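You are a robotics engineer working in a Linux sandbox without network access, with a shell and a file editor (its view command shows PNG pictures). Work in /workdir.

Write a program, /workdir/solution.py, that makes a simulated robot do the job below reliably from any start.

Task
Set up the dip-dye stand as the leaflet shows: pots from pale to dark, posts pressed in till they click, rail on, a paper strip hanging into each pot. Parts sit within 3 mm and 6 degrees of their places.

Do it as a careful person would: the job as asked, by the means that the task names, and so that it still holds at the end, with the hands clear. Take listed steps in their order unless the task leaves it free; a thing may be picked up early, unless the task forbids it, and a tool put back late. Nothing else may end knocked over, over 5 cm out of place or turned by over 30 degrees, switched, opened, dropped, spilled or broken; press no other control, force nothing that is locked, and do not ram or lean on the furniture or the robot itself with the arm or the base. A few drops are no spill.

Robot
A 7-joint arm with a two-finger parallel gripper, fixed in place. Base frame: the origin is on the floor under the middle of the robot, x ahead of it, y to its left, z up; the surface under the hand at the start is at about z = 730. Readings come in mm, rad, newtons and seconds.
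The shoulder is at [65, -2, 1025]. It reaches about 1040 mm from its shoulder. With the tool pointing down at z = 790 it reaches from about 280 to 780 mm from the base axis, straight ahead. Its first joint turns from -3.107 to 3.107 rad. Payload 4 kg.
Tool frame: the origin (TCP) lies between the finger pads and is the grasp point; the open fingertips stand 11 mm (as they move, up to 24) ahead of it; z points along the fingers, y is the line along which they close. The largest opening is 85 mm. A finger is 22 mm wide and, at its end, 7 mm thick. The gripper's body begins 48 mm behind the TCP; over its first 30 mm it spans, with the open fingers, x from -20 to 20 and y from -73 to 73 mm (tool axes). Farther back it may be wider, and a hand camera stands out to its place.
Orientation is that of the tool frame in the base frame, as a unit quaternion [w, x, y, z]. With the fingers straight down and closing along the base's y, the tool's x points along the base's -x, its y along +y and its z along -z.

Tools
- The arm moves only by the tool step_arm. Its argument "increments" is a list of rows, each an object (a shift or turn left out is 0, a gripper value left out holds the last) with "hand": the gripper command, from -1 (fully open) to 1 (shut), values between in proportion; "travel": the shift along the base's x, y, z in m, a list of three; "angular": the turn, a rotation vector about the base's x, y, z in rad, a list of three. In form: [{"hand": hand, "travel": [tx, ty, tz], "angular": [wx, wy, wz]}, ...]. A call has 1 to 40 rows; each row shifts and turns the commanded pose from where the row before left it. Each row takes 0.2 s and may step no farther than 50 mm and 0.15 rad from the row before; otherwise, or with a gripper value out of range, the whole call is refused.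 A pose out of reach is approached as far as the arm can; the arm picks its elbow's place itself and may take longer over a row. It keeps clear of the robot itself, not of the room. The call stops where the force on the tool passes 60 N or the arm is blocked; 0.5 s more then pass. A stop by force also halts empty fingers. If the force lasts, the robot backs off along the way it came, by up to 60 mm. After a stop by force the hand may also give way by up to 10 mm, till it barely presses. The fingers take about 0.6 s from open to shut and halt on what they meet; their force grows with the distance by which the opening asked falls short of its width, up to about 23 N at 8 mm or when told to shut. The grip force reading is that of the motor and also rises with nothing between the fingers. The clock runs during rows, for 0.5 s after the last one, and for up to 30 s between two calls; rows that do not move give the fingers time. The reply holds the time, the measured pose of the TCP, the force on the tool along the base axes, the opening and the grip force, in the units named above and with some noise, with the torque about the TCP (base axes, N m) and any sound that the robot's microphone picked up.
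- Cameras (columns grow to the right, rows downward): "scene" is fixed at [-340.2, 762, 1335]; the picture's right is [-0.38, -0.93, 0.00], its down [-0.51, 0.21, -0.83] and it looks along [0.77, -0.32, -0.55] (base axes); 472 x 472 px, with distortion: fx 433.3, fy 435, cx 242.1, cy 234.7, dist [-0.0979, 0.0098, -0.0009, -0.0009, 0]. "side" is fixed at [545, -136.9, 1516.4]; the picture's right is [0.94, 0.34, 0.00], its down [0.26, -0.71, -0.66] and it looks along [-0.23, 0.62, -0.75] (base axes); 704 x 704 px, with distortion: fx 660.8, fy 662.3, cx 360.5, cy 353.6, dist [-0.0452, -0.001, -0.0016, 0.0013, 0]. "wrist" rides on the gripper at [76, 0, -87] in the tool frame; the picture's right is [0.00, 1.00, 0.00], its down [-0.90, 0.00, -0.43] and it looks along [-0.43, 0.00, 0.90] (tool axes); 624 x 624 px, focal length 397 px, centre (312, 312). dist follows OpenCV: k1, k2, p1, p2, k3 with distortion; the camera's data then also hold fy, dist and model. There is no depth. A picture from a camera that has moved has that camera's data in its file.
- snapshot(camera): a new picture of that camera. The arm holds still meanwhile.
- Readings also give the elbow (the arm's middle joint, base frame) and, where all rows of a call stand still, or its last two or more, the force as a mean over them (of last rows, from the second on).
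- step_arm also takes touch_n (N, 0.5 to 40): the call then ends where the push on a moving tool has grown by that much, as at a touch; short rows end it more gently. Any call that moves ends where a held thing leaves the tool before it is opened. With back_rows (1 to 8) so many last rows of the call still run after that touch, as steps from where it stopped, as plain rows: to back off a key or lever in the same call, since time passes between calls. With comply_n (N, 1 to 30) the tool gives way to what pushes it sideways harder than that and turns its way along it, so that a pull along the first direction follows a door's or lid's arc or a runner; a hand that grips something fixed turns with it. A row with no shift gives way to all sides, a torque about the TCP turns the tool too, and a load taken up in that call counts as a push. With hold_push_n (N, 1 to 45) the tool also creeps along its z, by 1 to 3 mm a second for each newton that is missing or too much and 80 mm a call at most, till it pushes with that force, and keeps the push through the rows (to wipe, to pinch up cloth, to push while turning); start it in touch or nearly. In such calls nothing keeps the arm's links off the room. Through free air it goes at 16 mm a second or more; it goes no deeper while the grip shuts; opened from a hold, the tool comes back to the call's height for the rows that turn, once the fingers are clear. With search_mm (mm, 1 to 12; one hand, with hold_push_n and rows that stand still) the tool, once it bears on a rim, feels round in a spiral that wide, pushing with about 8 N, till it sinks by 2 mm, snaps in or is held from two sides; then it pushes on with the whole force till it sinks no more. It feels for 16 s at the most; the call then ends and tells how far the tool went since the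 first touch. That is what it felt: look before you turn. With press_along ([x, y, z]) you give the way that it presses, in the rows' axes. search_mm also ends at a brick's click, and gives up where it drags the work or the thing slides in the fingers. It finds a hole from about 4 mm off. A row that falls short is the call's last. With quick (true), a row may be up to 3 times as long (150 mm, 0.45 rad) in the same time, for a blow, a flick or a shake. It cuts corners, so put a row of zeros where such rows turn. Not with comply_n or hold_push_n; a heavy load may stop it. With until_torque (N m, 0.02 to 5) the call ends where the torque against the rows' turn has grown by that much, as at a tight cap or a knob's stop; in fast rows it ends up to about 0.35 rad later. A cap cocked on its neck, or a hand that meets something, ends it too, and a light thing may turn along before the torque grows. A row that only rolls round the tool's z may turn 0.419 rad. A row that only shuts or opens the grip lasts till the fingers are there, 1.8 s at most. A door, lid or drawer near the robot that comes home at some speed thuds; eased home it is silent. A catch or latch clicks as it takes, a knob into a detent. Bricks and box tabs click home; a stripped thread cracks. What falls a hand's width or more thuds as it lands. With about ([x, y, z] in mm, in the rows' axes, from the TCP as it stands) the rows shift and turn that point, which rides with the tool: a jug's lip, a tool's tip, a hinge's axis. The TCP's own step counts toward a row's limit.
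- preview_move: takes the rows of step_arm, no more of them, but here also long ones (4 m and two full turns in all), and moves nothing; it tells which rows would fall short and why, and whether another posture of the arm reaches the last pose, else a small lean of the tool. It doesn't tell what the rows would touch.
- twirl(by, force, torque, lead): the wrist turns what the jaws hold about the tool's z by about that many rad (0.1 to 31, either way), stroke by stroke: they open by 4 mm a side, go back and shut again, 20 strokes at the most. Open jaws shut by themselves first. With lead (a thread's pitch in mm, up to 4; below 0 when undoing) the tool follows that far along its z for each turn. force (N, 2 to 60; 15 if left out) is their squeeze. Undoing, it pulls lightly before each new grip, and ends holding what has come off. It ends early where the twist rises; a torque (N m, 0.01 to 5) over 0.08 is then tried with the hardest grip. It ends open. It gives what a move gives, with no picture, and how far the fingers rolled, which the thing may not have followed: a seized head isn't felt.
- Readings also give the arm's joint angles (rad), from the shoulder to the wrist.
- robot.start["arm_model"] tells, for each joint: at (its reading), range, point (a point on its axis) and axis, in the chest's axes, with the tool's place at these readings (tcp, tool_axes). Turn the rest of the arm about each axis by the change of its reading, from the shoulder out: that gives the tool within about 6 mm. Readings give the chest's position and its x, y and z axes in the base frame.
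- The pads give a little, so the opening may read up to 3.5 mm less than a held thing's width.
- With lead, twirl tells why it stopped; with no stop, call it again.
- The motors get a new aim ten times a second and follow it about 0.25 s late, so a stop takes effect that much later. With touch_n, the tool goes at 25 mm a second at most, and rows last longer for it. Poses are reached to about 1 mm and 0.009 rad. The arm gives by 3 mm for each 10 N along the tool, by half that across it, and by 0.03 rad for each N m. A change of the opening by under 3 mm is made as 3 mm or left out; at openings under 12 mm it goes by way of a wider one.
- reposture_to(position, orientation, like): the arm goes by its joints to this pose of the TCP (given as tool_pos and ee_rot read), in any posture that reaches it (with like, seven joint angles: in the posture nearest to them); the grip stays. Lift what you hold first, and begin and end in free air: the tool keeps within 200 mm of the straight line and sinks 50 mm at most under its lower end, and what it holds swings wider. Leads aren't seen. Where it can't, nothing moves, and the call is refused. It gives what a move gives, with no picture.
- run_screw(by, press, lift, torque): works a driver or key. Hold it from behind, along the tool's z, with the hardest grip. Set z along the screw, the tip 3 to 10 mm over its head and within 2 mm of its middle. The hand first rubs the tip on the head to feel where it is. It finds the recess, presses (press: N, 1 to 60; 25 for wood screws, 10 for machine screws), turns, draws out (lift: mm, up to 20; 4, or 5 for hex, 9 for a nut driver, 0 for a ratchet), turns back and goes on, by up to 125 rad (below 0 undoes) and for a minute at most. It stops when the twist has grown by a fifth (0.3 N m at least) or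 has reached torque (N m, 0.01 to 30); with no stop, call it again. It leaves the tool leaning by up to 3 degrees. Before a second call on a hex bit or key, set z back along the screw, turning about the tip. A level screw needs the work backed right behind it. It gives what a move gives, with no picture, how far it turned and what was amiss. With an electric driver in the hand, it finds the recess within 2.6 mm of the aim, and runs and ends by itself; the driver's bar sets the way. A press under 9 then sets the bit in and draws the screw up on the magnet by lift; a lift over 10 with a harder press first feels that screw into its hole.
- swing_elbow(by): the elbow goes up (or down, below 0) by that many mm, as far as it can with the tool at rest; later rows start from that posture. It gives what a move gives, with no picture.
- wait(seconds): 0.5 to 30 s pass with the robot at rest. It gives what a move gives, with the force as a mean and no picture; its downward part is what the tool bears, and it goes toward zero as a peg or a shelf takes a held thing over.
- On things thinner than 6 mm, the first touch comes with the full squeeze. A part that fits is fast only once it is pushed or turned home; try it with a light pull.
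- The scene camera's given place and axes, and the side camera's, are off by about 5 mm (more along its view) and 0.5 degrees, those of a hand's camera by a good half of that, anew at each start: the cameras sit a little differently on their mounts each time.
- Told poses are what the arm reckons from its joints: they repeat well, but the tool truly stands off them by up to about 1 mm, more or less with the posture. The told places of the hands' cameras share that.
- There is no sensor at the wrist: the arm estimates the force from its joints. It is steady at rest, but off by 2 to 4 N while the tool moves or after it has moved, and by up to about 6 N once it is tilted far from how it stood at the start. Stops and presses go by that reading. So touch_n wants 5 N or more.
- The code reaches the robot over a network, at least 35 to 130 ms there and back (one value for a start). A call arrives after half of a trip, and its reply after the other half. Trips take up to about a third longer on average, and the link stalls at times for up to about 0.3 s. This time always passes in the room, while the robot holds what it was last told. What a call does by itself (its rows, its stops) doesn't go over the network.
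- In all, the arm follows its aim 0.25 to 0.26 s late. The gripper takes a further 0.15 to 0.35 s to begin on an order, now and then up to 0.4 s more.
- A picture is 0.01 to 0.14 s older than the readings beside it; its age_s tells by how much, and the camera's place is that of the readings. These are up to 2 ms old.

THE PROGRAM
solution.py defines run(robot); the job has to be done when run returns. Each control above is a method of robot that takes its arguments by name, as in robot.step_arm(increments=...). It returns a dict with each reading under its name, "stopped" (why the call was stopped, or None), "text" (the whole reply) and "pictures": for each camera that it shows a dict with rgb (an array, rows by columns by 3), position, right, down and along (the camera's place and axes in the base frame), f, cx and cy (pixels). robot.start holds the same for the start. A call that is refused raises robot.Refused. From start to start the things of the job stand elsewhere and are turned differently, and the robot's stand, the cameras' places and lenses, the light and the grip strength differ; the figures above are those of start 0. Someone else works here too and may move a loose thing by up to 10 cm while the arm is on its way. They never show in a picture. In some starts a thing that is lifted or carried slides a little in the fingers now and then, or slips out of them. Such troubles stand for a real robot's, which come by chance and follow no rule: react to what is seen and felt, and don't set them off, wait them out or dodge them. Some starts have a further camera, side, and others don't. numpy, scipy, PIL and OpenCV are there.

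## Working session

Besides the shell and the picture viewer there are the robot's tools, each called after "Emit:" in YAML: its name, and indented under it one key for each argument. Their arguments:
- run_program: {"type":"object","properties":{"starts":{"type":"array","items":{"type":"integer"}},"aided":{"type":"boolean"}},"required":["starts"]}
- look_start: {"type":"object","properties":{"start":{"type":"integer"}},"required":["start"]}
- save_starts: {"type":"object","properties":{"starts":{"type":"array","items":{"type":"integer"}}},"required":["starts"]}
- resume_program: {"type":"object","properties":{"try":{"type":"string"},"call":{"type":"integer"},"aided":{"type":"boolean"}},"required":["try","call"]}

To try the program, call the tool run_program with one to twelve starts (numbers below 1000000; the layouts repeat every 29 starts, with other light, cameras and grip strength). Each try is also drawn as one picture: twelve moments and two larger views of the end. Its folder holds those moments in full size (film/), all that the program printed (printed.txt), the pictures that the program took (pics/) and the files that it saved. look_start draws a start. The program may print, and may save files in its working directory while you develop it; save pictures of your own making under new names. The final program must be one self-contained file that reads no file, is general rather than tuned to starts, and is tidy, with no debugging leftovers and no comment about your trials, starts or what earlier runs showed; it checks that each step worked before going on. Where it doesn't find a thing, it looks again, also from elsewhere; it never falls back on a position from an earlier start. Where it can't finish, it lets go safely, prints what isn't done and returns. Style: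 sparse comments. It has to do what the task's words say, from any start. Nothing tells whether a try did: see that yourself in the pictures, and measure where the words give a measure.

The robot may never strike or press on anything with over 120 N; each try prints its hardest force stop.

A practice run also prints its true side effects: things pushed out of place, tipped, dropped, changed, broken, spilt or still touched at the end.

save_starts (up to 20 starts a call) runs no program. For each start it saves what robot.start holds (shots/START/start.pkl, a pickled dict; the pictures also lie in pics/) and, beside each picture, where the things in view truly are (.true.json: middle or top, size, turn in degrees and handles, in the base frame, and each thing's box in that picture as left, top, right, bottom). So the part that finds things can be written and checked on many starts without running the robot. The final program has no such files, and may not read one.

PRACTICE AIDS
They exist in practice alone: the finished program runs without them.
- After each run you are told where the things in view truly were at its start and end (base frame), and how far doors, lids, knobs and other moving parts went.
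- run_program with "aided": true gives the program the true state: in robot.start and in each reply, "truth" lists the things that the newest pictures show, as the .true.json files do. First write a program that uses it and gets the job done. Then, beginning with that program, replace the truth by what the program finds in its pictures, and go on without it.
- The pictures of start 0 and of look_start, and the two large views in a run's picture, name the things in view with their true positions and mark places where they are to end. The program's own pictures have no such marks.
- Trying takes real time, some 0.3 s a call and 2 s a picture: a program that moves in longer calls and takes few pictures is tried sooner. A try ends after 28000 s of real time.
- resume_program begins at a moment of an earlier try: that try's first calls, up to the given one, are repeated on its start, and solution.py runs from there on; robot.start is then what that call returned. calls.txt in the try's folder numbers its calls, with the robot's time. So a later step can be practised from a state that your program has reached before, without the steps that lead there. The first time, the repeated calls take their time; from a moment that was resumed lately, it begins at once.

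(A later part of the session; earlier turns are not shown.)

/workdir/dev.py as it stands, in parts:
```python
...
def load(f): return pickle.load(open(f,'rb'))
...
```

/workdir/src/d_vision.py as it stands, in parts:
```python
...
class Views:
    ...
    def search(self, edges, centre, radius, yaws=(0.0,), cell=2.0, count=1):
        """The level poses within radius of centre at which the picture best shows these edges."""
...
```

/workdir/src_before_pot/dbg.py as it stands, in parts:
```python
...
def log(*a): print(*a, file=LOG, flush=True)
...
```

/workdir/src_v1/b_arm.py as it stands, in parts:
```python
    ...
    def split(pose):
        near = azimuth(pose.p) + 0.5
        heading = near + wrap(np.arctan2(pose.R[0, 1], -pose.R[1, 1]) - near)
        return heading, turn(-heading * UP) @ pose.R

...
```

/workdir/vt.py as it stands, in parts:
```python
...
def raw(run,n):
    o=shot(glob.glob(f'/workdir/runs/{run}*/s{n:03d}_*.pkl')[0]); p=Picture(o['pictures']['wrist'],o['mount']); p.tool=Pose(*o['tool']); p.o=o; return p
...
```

```bash
cd /workdir && grep -h "blocked" runs/*/log.txt | cut -c1-300; grep -n "send" runs/031_start97/log.txt | grep -i "stop\(ped\)\? in\|force" | cut -c1-360 | grep -v TOUCH
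```

```text
  send 12 {'touch_n': 8} None to [ 41.  645.4 755.8] err [-2.4  5.9 64.1] [ 1.3  -0.93  0.45] F [-1.3, 0.6, 0.5] w 30.0 q [ 0.8  2.1 -1.8  2.1  3.   1.4 -1. ] t 286.0 the upper arm leant on something, up to 69 N | hardest press of base, trunk or arm so far: 69 N | stops so far: 1 | stopped in row 5:
  send 11 {} 30 to [ 14.3 695.9 816.5] err [-41.1  15.4 118.1] [-18.89   0.8    2.75] F [-1.8, -0.5, 0.0] w 30.4 q [ 1.8  0.7  0.   1.6  1.   0.2 -1.1] t 246.5 stops so far: 1 | stopped in row 5: the arm was blocked (arm near the robot's body); the commanded pose is now the measured one
  send 11 {} 30 to [ 14.3 695.6 815.9] err [-39.7  14.9 119.4] [-18.48   0.82   2.95] F [-1.3, 0.1, 0.1] w 29.9 q [ 1.8  0.7  0.1  1.6  1.1  0.1 -1.3] t 266.2 stops so far: 2 | stopped in row 5: the arm was blocked (arm near the robot's body); the commanded pose is now the measured one
  send 16 {} 85 to [282.  393.5 906.4] err [ 9.1 -0.3 54.6] [ 0.69  3.17 32.46] F [0.1, -0.9, -0.6] w 85.2 q [ 1.7  0.4  0.6  1.8  0.1  0.9 -1.1] t 10.0 stops so far: 1 | stopped in row 11: the arm was blocked (arm near the robot's body); the commanded pose is now the measured one
  send 25 {} None to [128.7 495.3 936. ] err [-3.  21.7  3.7] [-0.09 -0.03  6.62] F [-0.6, -2.4, -0.1] w 43.6 q [ 1.7  0.5  0.1  1.6  0.3  0.9 -1.3] t 39.9 stops so far: 1 | stopped in row 24: the arm was blocked (arm near the robot's body); the commanded pose is now the measured one
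  send 8 {} 85 to [ -17.2  609.8 1046.6] err [ 43.5 -19.5 -14.8] [-0.21 -0.39 -6.54] F [0.4, -0.4, -0.7] w 85.1 q [ 1.7  0.4  0.1  1.4 -0.   0.9 -0. ] t 254.5 stops so far: 2 | stopped in row 8: the arm was blocked (arm near the robot's body); the commanded pose is now the measured one
  send 19 {} 85 to [ 450.   144.9 1035.3] err [-591.3  329.1   12.1] [20.34 -8.8  91.2 ] F [-0.2, 1.0, -1.2] w 85.1 q [ 1.4  0.3 -0.8  1.6  0.4  0.9 -0.3] t 841.7 hardest press of base, trunk or arm so far: 42 N | stops so far: 3 | stopped in row 1: the arm was blocked (arm near the robot's body); t
34:  send 25 {} None to [128.7 495.3 936. ] err [-3.  21.7  3.7] [-0.09 -0.03  6.62] F [-0.6, -2.4, -0.1] w 43.6 q [ 1.7  0.5  0.1  1.6  0.3  0.9 -1.3] t 39.9 stops so far: 1 | stopped in row 24: the arm was blocked (arm near the robot's body); the commanded pose is now the measured one
218:  send 8 {} 85 to [ -17.2  609.8 1046.6] err [ 43.5 -19.5 -14.8] [-0.21 -0.39 -6.54] F [0.4, -0.4, -0.7] w 85.1 q [ 1.7  0.4  0.1  1.4 -0.   0.9 -0. ] t 254.5 stops so far: 2 | stopped in row 8: the arm was blocked (arm near the robot's body); the commanded pose is now the measured one
710:  send 19 {} 85 to [ 450.   144.9 1035.3] err [-591.3  329.1   12.1] [20.34 -8.8  91.2 ] F [-0.2, 1.0, -1.2] w 85.1 q [ 1.4  0.3 -0.8  1.6  0.4  0.9 -0.3] t 841.7 hardest press of base, trunk or arm so far: 42 N | stops so far: 3 | stopped in row 1: the arm was blocked (arm near the robot's body); the commanded pose is now the measured one
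```

View /workdir/runs/031_start97/film.png

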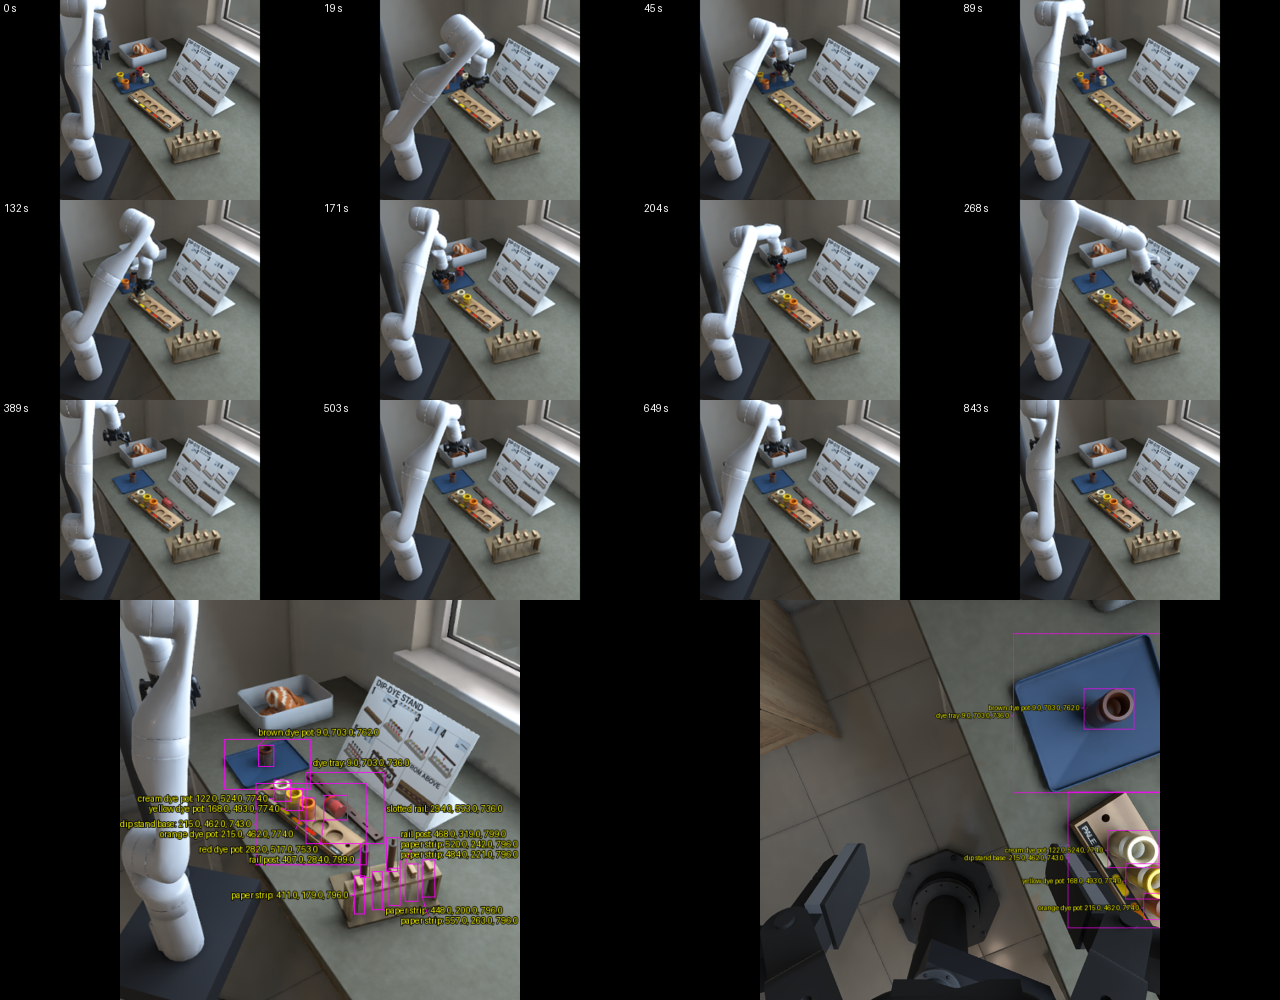

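```bash
cd /workdir && cat runs/031_start97/printed.txt | tail -5; ls runs/031_start97/pics | head; ls shots | tr '\n' ' '; python - <<'E'
import pickle,glob,numpy as np
for s in sorted(glob.glob('/workdir/shots/*/start.pkl'),key=lambda s:int(s.split('/')[-2])):
    o=pickle.load(open(s,'rb')); P=o['pictures']
    print(s.split('/')[-2], np.round(P['scene']['position']), np.round(P['side']['position']) if 'side' in P else None, o['tool_pos'], o['chest position'], np.round(o['arm_model']['joints'][0]['point']) if isinstance(o['arm_model'],dict) and 'joints' in o['arm_model'] else '')
E
```

```text
TROUBLE the red pot it is not where it was
TROUBLE the red pot it is not where it was
TROUBLE the red pot the arm was stopped on its way
Stopped: the arm was stopped on its way
Not done: the red pot, the brown pot
000_scene.json
000_scene.png
000_side.json
000_side.png
000_wrist.json
000_wrist.png
001_scene.json
001_scene.png
004_wrist.json
004_wrist.png
0 1 10 11 12 13 14 15 16 17 18 19 2 20 21 22 23 24 25 26 27 28 3 30 32 33 34 35 36 37 38 39 4 40 41 42 43 44 45 46 47 48 49 5 59 6 7 8 9 0 [-340.  762. 1335.] [ 545. -137. 1516.] [208.9, 387.9, 1050.5] [-0.0, 0.1, 1025.0] 
1 [ 542. -439. 1867.] [-207.  589. 1600.] [442.4, 315.5, 1059.0] [0.0, -0.0, 1024.8] 
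2 [-297.  772. 1556.] [-844.  612. 2141.] [489.1, 119.2, 1008.5] [-0.1, -0.0, 1024.8] 
3 [ 524. -133. 1496.] [ 771. -652. 1978.] [-14.8, 454.7, 1040.3] [0.0, 0.0, 1025.0] 
4 [-230.  690. 1528.] [-706.  924. 2058.] [421.3, 183.9, 1006.8] [0.0, -0.0, 1024.8] 
5 [ 593. -335. 1732.] [-262.  724. 1594.] [100.4, 448.7, 1011.1] [-0.1, 0.0, 1024.7] 
6 [-442.  467. 1385.] [ 506. -312. 1385.] [279.6, 364.6, 1011.8] [0.0, -0.1, 1024.8] 
7 [-161.  818. 1380.] [ 536. -648. 1556.] [156.6, 432.6, 1040.5] [0.1, 0.1, 1024.7] 
8 [ 542. -294. 1396.] [ 740. -892. 1801.] [66.7, 454.8, 1034.5] [0.1, -0.1, 1024.6] 
9 [-247.  658. 1500.] [ 311. -277. 1500.] [37.1, 374.4, 1084.8] [0.1, 0.1, 1024.9] 
10 [ 502. -229. 1423.] [-532.  417. 1423.] [117.6, 444.2, 1065.1] [0.0, -0.3, 1024.9] 
11 [-335.  608. 1380.] [-798.  731. 1988.] [466.1, 156.8, 1035.9] [-0.0, -0.2, 1025.0] 
12 [-319.  658. 1416.] [ -59. 1309. 1653.] [416.5, 194.8, 1012.0] [0.0, -0.0, 1024.7] 
13 [ 775. -132. 1422.] [  776. -1272.  2110.] [13.8, 459.4, 1010.2] [-0.1, -0.0, 1024.8] 
14 [-355.  643. 1453.] [ 388. -559. 1664.] [352.8, 319.7, 1038.9] [0.1, -0.0, 1024.8] 
15 [-386.  844. 1408.] [-1020.   704.  1942.] [375.6, 310.2, 995.7] [0.1, 0.0, 1024.8] 
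16 [ 571. -286. 1427.] [-733.  395. 1626.] [190.8, 452.7, 1017.5] [-0.1, 0.1, 1024.8] 
17 [-398.  437. 1364.] [-1046.   471.  1741.] [319.8, 330.3, 1084.3] [0.1, -0.1, 1024.7] 
18 [ 556. -185. 1540.] [ 733. -702. 2054.] [285.5, 360.1, 1078.4] [0.1, -0.0, 1025.1] 
19 [-236.  975. 1353.] [ 249. -390. 1353.] [321.2, 332.6, 1088.3] [0.0, 0.0, 1024.7] 
20 [ 508. 1069. 1479.] [ 532. -398. 1705.] [197.3, 419.6, 989.9] [0.1, 0.1, 1024.9] 
21 [-633.  353. 1645.] [ 622.  -81. 1658.] [447.8, 104.1, 1096.3] [0.2, -0.2, 1024.7] 
22 [-240.  622. 1635.] [-973.  453. 2022.] [436.8, 125.3, 1087.3] [-0.1, -0.1, 1024.8] 
23 [ 390. -227. 1396.] [ 506. -850. 1797.] [62.6, 455.9, 1001.0] [0.1, 0.0, 1024.9] 
24 [ 434. -390. 1872.] [ 903.  190. 1598.] [361.5, 330.7, 1073.4] [-0.0, -0.0, 1024.8] 
25 [ 769. -256. 1343.] [-382.  365. 1343.] [431.1, 135.2, 999.4] [-0.1, 0.1, 1024.8] 
26 [-280.  648. 1902.] [ 433. -169. 1599.] [73.8, 423.0, 1062.4] [-0.0, 0.1, 1024.8] 
27 [ 598. -213. 1581.] [ 871. -862. 1919.] [74.8, 444.8, 1051.5] [0.0, 0.1, 1024.8] 
28 [-304.  587. 1368.] [ 736.  -78. 1610.] [360.5, 286.1, 1065.2] [0.1, 0.1, 1024.8] 
30 [-405.  569. 1400.] [ 829. -146. 1461.] [457.8, -46.6, 1082.7] [-0.0, -0.1, 1024.9] 
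32 [-347.  487. 1584.] [-1110.   518.  1840.] [527.2, 146.5, 1011.9] [-0.0, -0.1, 1024.8] 
33 [-452. 1132. 1528.] [ 339. -132. 1579.] [165.4, 429.0, 1073.1] [-0.0, -0.0, 1024.8] 
34 [-378.  777. 1464.] [ 515. 1135. 1464.] [471.8, 242.2, 1088.8] [-0.0, 0.0, 1024.8] 
35 [-396.  574. 1421.] [-824.  695. 2059.] [535.4, -0.1, 1023.0] [0.0, 0.1, 1024.9] 
36 [-112.  836. 1419.] [-636.  735. 2087.] [500.8, 161.8, 1025.4] [0.0, -0.1, 1024.9] 
37 [-375.  462. 1470.] [-959.  508. 1939.] [449.5, 178.4, 1068.6] [-0.2, -0.1, 1024.6] 
38 [-292.  662. 1448.] [  293. -1488.  1937.] [404.1, 136.7, 1022.8] [0.1, -0.1, 1024.8] 
39 [-536.  571. 1400.] [ 330. -150. 1572.] [350.6, 297.7, 1064.6] [0.2, -0.1, 1024.9] 
40 [-199.  584. 1548.] [-820.  760. 1954.] [426.8, 146.4, 1073.9] [-0.0, 0.1, 1024.7] 
41 [-850.  502. 2002.] [-290.  462. 1505.] [479.6, 254.6, 1019.4] [-0.0, -0.1, 1024.8] 
42 [ 646. -252. 1361.] [-791.  431. 1530.] [471.0, 270.7, 1070.2] [0.0, -0.3, 1024.8] 
43 [-215.  982. 1352.] [ 292. -387. 1851.] [48.9, 372.8, 1078.2] [-0.1, -0.0, 1024.9] 
44 [-630.  730. 1755.] [ 489. -169. 1455.] [214.8, 406.2, 1079.9] [-0.1, 0.1, 1024.8] 
45 [-963.  656. 1950.] [-227.  502. 1640.] [397.1, 232.6, 1096.4] [0.0, -0.1, 1024.9] 
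46 [ 725. -364. 1818.] [  445. -1194.  2335.] [149.5, 447.2, 1045.8] [0.0, -0.0, 1024.6] 
47 [-321.  435. 1533.] [ 739. -512. 1638.] [216.7, 405.6, 1042.7] [0.1, 0.2, 1024.7] 
48 [-292.  925. 1344.] [ 325. -395. 1344.] [420.4, 238.4, 1080.8] [0.0, 0.1, 1024.9] 
49 [-342.  682. 1567.] [-826.  864. 2111.] [432.7, 108.4, 1095.8] [0.1, -0.0, 1024.8] 
59 [-382.  668. 1372.] [ 636. -689. 1551.] [314.8, 305.2, 1003.4] [0.2, -0.0, 1024.8] 
```

View /workdir/runs/031_start97/film/11_843s.png

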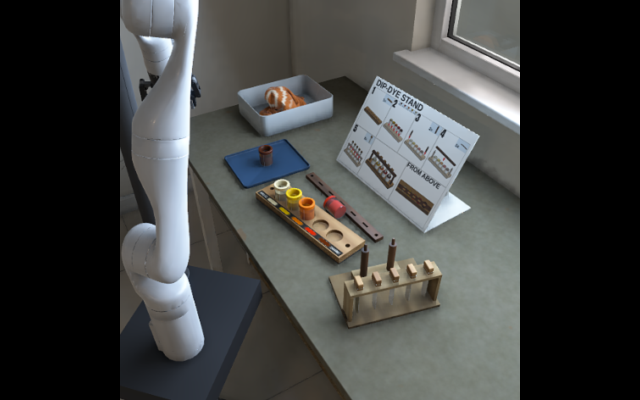

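```bash
cd /workdir && ls runs/031_start97/*.pkl | tail -12; grep -n "leant" runs/031_start97/log.txt | cut -c1-300 | head; cat runs/031_start97/pics/000_scene.json | head -30 | tr -d '\n '; echo; cat runs/031_start97/pics/000_side.json | head -30 | tr -d '\n '; cat sh.py
```

```text
runs/031_start97/s106_look_at.pkl
runs/031_start97/s107_look_at.pkl
runs/031_start97/s108_look_at.pkl
runs/031_start97/s109_look_at.pkl
runs/031_start97/s110_look_at.pkl
runs/031_start97/s111_look_at.pkl
runs/031_start97/s112_look_at.pkl
runs/031_start97/s113_look_at.pkl
runs/031_start97/s114_look_at.pkl
runs/031_start97/s115_look_at.pkl
runs/031_start97/s116_look_at.pkl
runs/031_start97/s117_look_at.pkl
274:  send 8 {} 85 to [ -17.   609.8 1046.5] err [3.  0.2 4.7] [ 0.45 -0.14 -0.79] F [1.0, 0.8, -1.2] w 85.1 q [ 1.7  0.5  0.   1.3 -0.   1.  -0. ] t 360.7 the forearm leant on something, up to 42 N | hardest press of base, trunk or arm so far: 42 N | stops so far: 2
275:  send 1 {} 85 to [ -17.   609.8 1046.5] err [-2.7 -0.4 -5.1] [-0.44  0.08  0.76] F [0.0, -0.4, -0.3] w 85.1 q [ 1.7  0.5  0.   1.3 -0.   1.   0. ] t 361.5 the forearm leant on something, up to 42 N | hardest press of base, trunk or arm so far: 42 N | stops so far: 2
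{"position":[504.1,-515.8,1647.7],"right":[0.9699,0.2435,0.0],"down":[0.152,-0.6055,-0.7812],"along":[-0.1902,0.7577,-0.6243],"f":574.5,"cx":242.1,"cy":234.7,"fy":576.7,"dist":[-0.0979,0.0098,-0.0009,-0.0009,0],"model":"radial","age_s":0.104}
{"position":[485.1,-456.0,2262.9],"right":[0.9715,0.2371,0.0],"down":[0.1979,-0.8106,-0.5512],"along":[-0.1307,0.5355,-0.8344],"f":908.1,"cx":360.5,"cy":353.6,"fy":910.2,"dist":[-0.0452,-0.001,-0.0016,0.0013,0],"model":"radial","age_s":0.105}import sys
from vt import *
L=eval(sys.argv[1]); cols=int(sys.argv[2]) if len(sys.argv)>2 else 3; sz=int(sys.argv[3]) if len(sys.argv)>3 else 480
sheet([raw(r,n).o['pictures']['wrist']['rgb'][:,:,::-1] for r,n in L],cols,'pics/v1.png',sz,[f'{r[4:]} {n}' for r,n in L])
```

```bash
cd /workdir && python sh.py "[('031_start97',n) for n in (5,10,115,116,117,114)]" 3 420 && python - <<'E'
from vt import *
for n in (5,10,114,115,116,117):
    p=raw('031_start97',n); print(n,p.camera.p,p.tool.p)
E
```

```text
5 [ -22.02  648.43 1155.79] [ -18.   609.4 1046.3]
10 [  -8.34  745.1  1079.18] [ -9.9 705.4 970.1]
114 [ 361.81  375.5  1113.57] [ 310.8  313.1 1030.4]
115 [ 155.68  674.07 1155.58] [ 149.3  634.8 1046.9]
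116 [ 440.06  477.23 1156.48] [ 414.6  447.  1047.6]
117 [-156.63  510.51 1155.78] [-141.6  474.1 1047.1]
```

View /workdir/pics/v1.png

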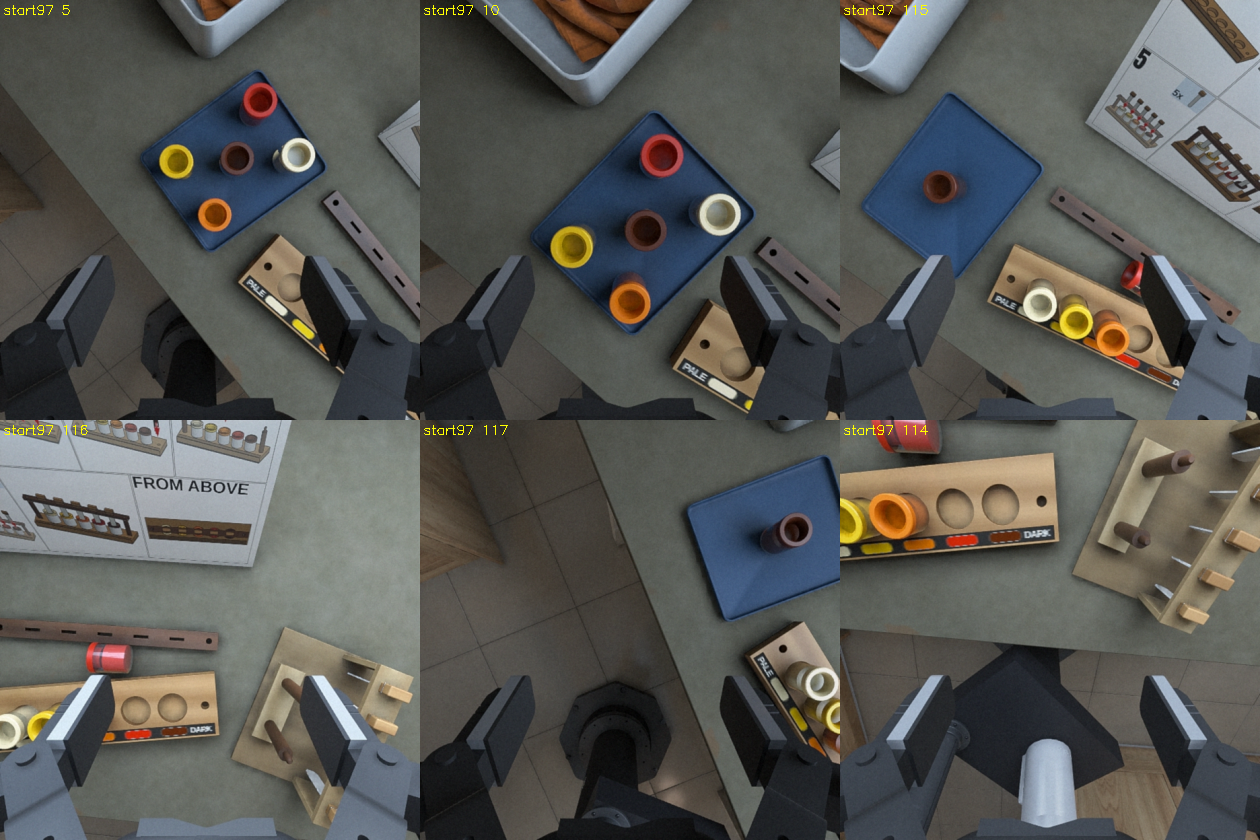

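```bash
cd /workdir && python - <<'E'
from vt import *
def ray(p,u,v):
    d=p.camera.R@np.array([(u-p.centre[0])/p.focal[0],(v-p.centre[1])/p.focal[1],1]); return p.camera.p,d/np.linalg.norm(d)
k=624/420
L=[(117,195*k,315*k),(5,183*k,348*k),(114,118*k,318*k)]
for n,u,v in L:
    o,d=ray(raw('031_start97',n),u,v); print(n,[ (o+d*(z-o[2])/d[2]).round() for z in (0,400,700)])
E
grep -h "leant" runs/*/log.txt | cut -c1-260; grep -l "leant" runs/*/*.txt
```

```text
117 [array([-2., -7.,  0.]), array([-56., 172., 400.]), array([-96., 307., 700.])]
5 [array([-49., -44.,   0.]), array([-40., 196., 400.]), array([-33., 376., 700.])]
114 [array([-865., -298.,    0.]), array([-425.,  -56.,  400.]), array([-94., 125., 700.])]
  send 12 {'touch_n': 8} None to [ 41.  645.4 755.8] err [-2.4  5.9 64.1] [ 1.3  -0.93  0.45] F [-1.3, 0.6, 0.5] w 30.0 q [ 0.8  2.1 -1.8  2.1  3.   1.4 -1. ] t 286.0 the upper arm leant on something, up to 69 N | hardest press of base, trunk or arm so far: 69
  send 5 {} 85 to [  5.1 633.5 970.3] err [ 0.3 -0.6 -0.8] [ 0.38 -0.28 -0.06] F [0.3, -0.5, 0.2] w 85.2 q [ 1.8  0.6  0.2  1.4 -0.1  0.8  0.1] t 636.7 the forearm leant on something, up to 13 N
  send 5 {} 85 to [-105.8  754.4  970.3] err [-1.3  0.6 -0.9] [-0.2  -0.24  0.04] F [-0.8, -0.5, -0.2] w 85.2 q [ 1.9  1.   0.2  0.6 -0.1  1.2 -0.1] t 638.6 the forearm leant on something, up to 10 N
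  send 8 {} 85 to [ -17.   609.8 1046.5] err [3.  0.2 4.7] [ 0.45 -0.14 -0.79] F [1.0, 0.8, -1.2] w 85.1 q [ 1.7  0.5  0.   1.3 -0.   1.  -0. ] t 360.7 the forearm leant on something, up to 42 N | hardest press of base, trunk or arm so far: 42 N | stops so far
  send 1 {} 85 to [ -17.   609.8 1046.5] err [-2.7 -0.4 -5.1] [-0.44  0.08  0.76] F [0.0, -0.4, -0.3] w 85.1 q [ 1.7  0.5  0.   1.3 -0.   1.   0. ] t 361.5 the forearm leant on something, up to 42 N | hardest press of base, trunk or arm so far: 42 N | stops so
runs/022_start51/log.txt
runs/031_start87/log.txt
runs/031_start97/log.txt
```

```bash
cd /workdir && python - <<'E'
import glob,re,collections
import numpy as np
rows=[]
for f in sorted(glob.glob('runs/*/log.txt')):
    part=None; m1=[]
    for l in open(f):
        if l.startswith('PART'): part=l.strip()[5:]
        m=re.search(r'to \[([^\]]*)\].* q \[([^\]]*)\] t ([\d.]+)',l)
        if m and 'send' in l:
            q=np.array(m[2].split(),float)
            if q[0]>=1.7: m1.append((part[4:9],q[:3].tolist(),int(float(m[3])),'L' if 'leant' in l else 'B' if 'blocked' in l else ''))
    s=int(f.split('start')[1].split('/')[0])
    if m1 and f[5:8]>='020': print(f[5:-8],s%29,len(m1),m1[:4])
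E
```

```text
Traceback (most recent call last):
  File "<stdin>", line 11, in <module>
TypeError: 'NoneType' object is not subscriptable
```

```bash
cd /workdir && python - <<'E'
import glob,re,collections
import numpy as np
rows=[]
for f in sorted(glob.glob('runs/*/log.txt')):
    part='    none'; m1=[]
    if f[5:8]<'020': continue
    for l in open(f):
        if l.startswith('PART'): part=l.strip()[5:]
        m=re.search(r'to \[([^\]]*)\].* q \[([^\]]*)\] t ([\d.]+)',l)
        if m and 'send' in l:
            q=np.array(m[2].split(),float)
            if q[0]>=1.7: m1.append('%s %s %d%s'%(part[4:8],q[:3].tolist(),int(float(m[3])),'L' if 'leant' in l else 'B' if 'blocked' in l else ''))
    s=int(f.split('start')[1].split('/')[0])
    if m1: print(f[5:-8],s%29,len(m1),'; '.join(m1[:3]))
E
```

```text
020_start35 6 7 crea [1.7, 0.3, 0.2] 25; yell [1.7, 0.8, 0.2] 53; yell [1.7, 0.9, 0.2] 57
021_start37 8 12 yell [1.8, 0.9, 0.6] 62; yell [1.8, 1.0, 0.5] 65; yell [1.8, 1.0, 0.5] 68
021_start38 9 5 crea [1.7, 0.4, 0.4] 26; yell [1.7, 0.7, 0.2] 58; yell [1.7, 0.8, 0.2] 61
021_start39 10 22 none [1.7, 0.6, 0.3] 11; crea [1.7, 0.5, -0.0] 25; yell [1.7, 0.9, -0.0] 56
021_start40 11 4 crea [1.7, 0.4, 0.4] 25; yell [1.7, 0.8, 0.3] 56; yell [1.7, 0.8, 0.4] 58
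021_start43 14 1 none [1.7, 0.7, 0.8] 11
021_start44 15 9 none [1.7, 0.7, 0.4] 11; yell [1.7, 0.9, -0.1] 49; yell [1.7, 1.0, -0.1] 52
021_start45 16 6 crea [1.7, 0.3, 0.2] 23; yell [1.7, 0.8, 0.2] 51; yell [1.7, 0.9, 0.2] 54
021_start46 17 1 none [1.7, 0.8, 0.9] 10
021_start47 18 1 none [1.7, 0.7, 0.8] 10
021_start48 19 4 crea [1.7, 0.4, 0.3] 24; yell [1.8, 0.7, 0.1] 52; yell [1.7, 0.8, 0.1] 56
022_start50 21 1 post [1.7, 0.7, -0.1] 389
022_start51 22 9 crea [1.7, 0.6, 0.5] 11; yell [1.7, 0.9, 0.0] 51; yell [1.7, 1.0, -0.0] 54
022_start52 23 42 crea [1.7, 1.0, 0.8] 11; brow [1.7, 1.2, 0.4] 145; brow [1.7, 0.5, 0.7] 165
022_start57 28 2 post [1.7, 0.8, 0.4] 227; p 4  [1.7, 1.9, 1.0] 520
022_start58 0 6 post [1.7, 0.7, 0.3] 282; post [1.7, 0.7, 0.2] 287; post [1.7, 1.0, 0.2] 300
022_start60 2 17 crea [1.7, 0.8, 0.5] 12; oran [1.7, 0.8, 0.1] 77; oran [1.7, 0.9, 0.1] 80
022_start61 3 18 crea [1.7, 0.7, 0.4] 12; yell [1.7, 1.1, -0.0] 52; yell [1.7, 1.1, 0.0] 56
022_start62 4 14 crea [1.7, 0.7, 0.8] 11; yell [1.7, 0.8, 0.2] 59; yell [1.7, 0.9, 0.1] 63
023_start100 13 1 crea [1.7, 0.8, 0.8] 11
023_start101 14 3 crea [1.7, 0.4, 0.3] 25; yell [1.7, 0.8, 0.2] 54; yell [1.7, 0.8, 0.2] 55
023_start102 15 19 crea [1.7, 0.7, 0.3] 12; crea [1.7, 0.6, 0.1] 23; yell [1.8, 0.9, 0.1] 51
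023_start103 16 2 crea [1.7, 0.6, 0.6] 11; yell [1.7, 0.8, 0.1] 53
023_start105 18 2 crea [1.7, 0.7, 0.9] 11; yell [1.7, 0.9, 0.2] 55
023_start106 19 5 crea [1.7, 0.4, 0.6] 10B; crea [1.7, 0.4, 0.6] 10; crea [1.7, 0.6, 0.6] 47
023_start107 20 22 crea [1.7, 0.8, 0.5] 12; crea [1.7, 0.7, 0.2] 24; yell [1.8, 1.0, 0.1] 52
023_start109 22 9 crea [1.7, 0.6, 0.4] 11; yell [1.7, 0.9, -0.1] 51; yell [1.7, 1.0, -0.1] 54
023_start110 23 12 brow [1.7, 0.5, 0.6] 168; post [1.7, 0.8, 0.6] 185; post [1.7, 0.9, 0.6] 191
024_start63 5 7 crea [1.8, 0.9, 0.9] 11; post [1.7, 0.6, 0.5] 179; post [1.7, 0.6, 0.5] 180
024_start64 6 5 crea [1.7, 0.3, 0.3] 25; yell [1.7, 0.8, 0.2] 53; yell [1.7, 0.7, 0.2] 55
024_start65 7 1 p 5  [1.7, 0.8, -0.1] 1320
024_start66 8 2 crea [1.7, 0.7, 0.8] 11; post [1.7, 0.9, -0.1] 428
024_start68 10 16 crea [1.7, 0.6, 0.3] 11; yell [1.7, 0.9, -0.1] 49; yell [1.7, 1.0, -0.1] 52
024_start69 11 6 crea [1.7, 0.4, 0.4] 24; yell [1.7, 0.8, 0.3] 53; yell [1.7, 0.9, 0.3] 56
024_start70 12 1 post [1.7, 0.9, 0.1] 679
024_start71 13 1 p 5  [1.7, 1.0, -0.3] 942
024_start72 14 1 crea [1.8, 0.7, 0.9] 10
024_start73 15 26 crea [1.7, 0.7, 0.4] 11; crea [1.7, 0.6, 0.2] 23; yell [1.9, 0.9, 0.2] 51
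024_start74 16 15 crea [1.7, 0.6, 0.7] 10; crea [1.7, 0.3, 0.2] 24; yell [1.7, 0.8, 0.2] 53
025_start75 17 1 p 3  [1.7, 0.2, 0.9] 457
025_start77 19 4 yell [1.7, 0.7, 0.0] 53; yell [1.7, 0.8, 0.0] 56; yell [1.7, 0.8, 0.0] 59
025_start78 20 18 crea [1.7, 0.7, 0.4] 12; yell [1.7, 1.0, -0.0] 56; yell [1.7, 1.1, -0.0] 59
025_start79 21 2 crea [1.7, 0.4, 0.4] 25; post [1.8, 0.7, -0.0] 409
025_start80 22 13 crea [1.7, 0.6, 0.5] 10; yell [1.7, 0.9, -0.1] 50; yell [1.7, 1.0, -0.1] 54
025_start84 26 1 post [1.7, 0.8, -0.0] 406
025_start85 27 1 crea [1.7, 0.5, 0.8] 10
029_start87 0 5 none [1.7, 0.8, 0.8] 11; none [1.7, 0.8, 0.3] 63; none [1.8, 0.9, 0.3] 65
029_start88 1 2 none [1.8, 0.3, 0.5] 27; none [1.7, 0.7, 0.1] 64
030_start91 4 19 none [1.8, 0.7, 0.9] 12; none [2.3, 1.4, 1.3] 44; none [2.3, 1.4, 1.3] 45
030_start92 5 7 none [1.8, 0.8, 0.9] 11; none [1.9, 0.9, -0.1] 75; none [2.0, 1.1, -0.1] 77
030_start93 6 10 none [2.8, 1.5, 1.7] 75; none [2.8, 1.6, 1.6] 76; none [2.8, 1.8, 1.3] 78
030_start94 7 7 none [2.3, 1.1, 1.1] 43; none [2.2, 1.2, 0.8] 45; none [2.3, 1.0, 1.1] 48
030_start95 8 4 none [1.7, 0.8, 0.8] 11; none [2.4, 1.2, 1.2] 42; none [2.4, 1.4, 1.1] 44
031_start87 0 11 crea [1.7, 0.8, 0.8] 12; yell [1.7, 0.5, 0.5] 226; yell [1.7, 0.8, 0.5] 228
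031_start89 2 9 yell [1.7, 1.0, -0.1] 51; yell [1.7, 1.1, -0.0] 54; yell [1.7, 1.1, -0.0] 57
031_start96 9 2 crea [1.7, 0.4, 0.4] 26; yell [1.7, 0.8, -0.2] 457
031_start97 10 19 crea [1.7, 0.6, 0.3] 11; crea [1.7, 0.5, 0.1] 39B; crea [1.7, 0.8, 0.0] 62
031_start98 11 4 crea [1.7, 0.4, 0.4] 23; crea [1.7, 0.4, 0.4] 30; yell [1.7, 0.8, 0.3] 61
031_start99 12 8 crea [2.2, 0.9, 0.7] 100; crea [2.1, 1.0, 0.5] 104; crea [2.1, 1.0, 0.5] 105
```

```bash
cd /workdir && python - <<'E'
import cv2,numpy as np
ims=[cv2.resize(cv2.imread(f),(620,620)) for f in ['runs/031_start97/pics/000_scene.png','runs/031_start97/pics/000_side.png','runs/031_start87/pics/000_scene.png','shots/15/pics/000_side.png' ] ]
cv2.imwrite('pics/v1.png',np.vstack([np.hstack(ims[:2]),np.hstack(ims[2:])]))
E
```

```text
(no output)
```

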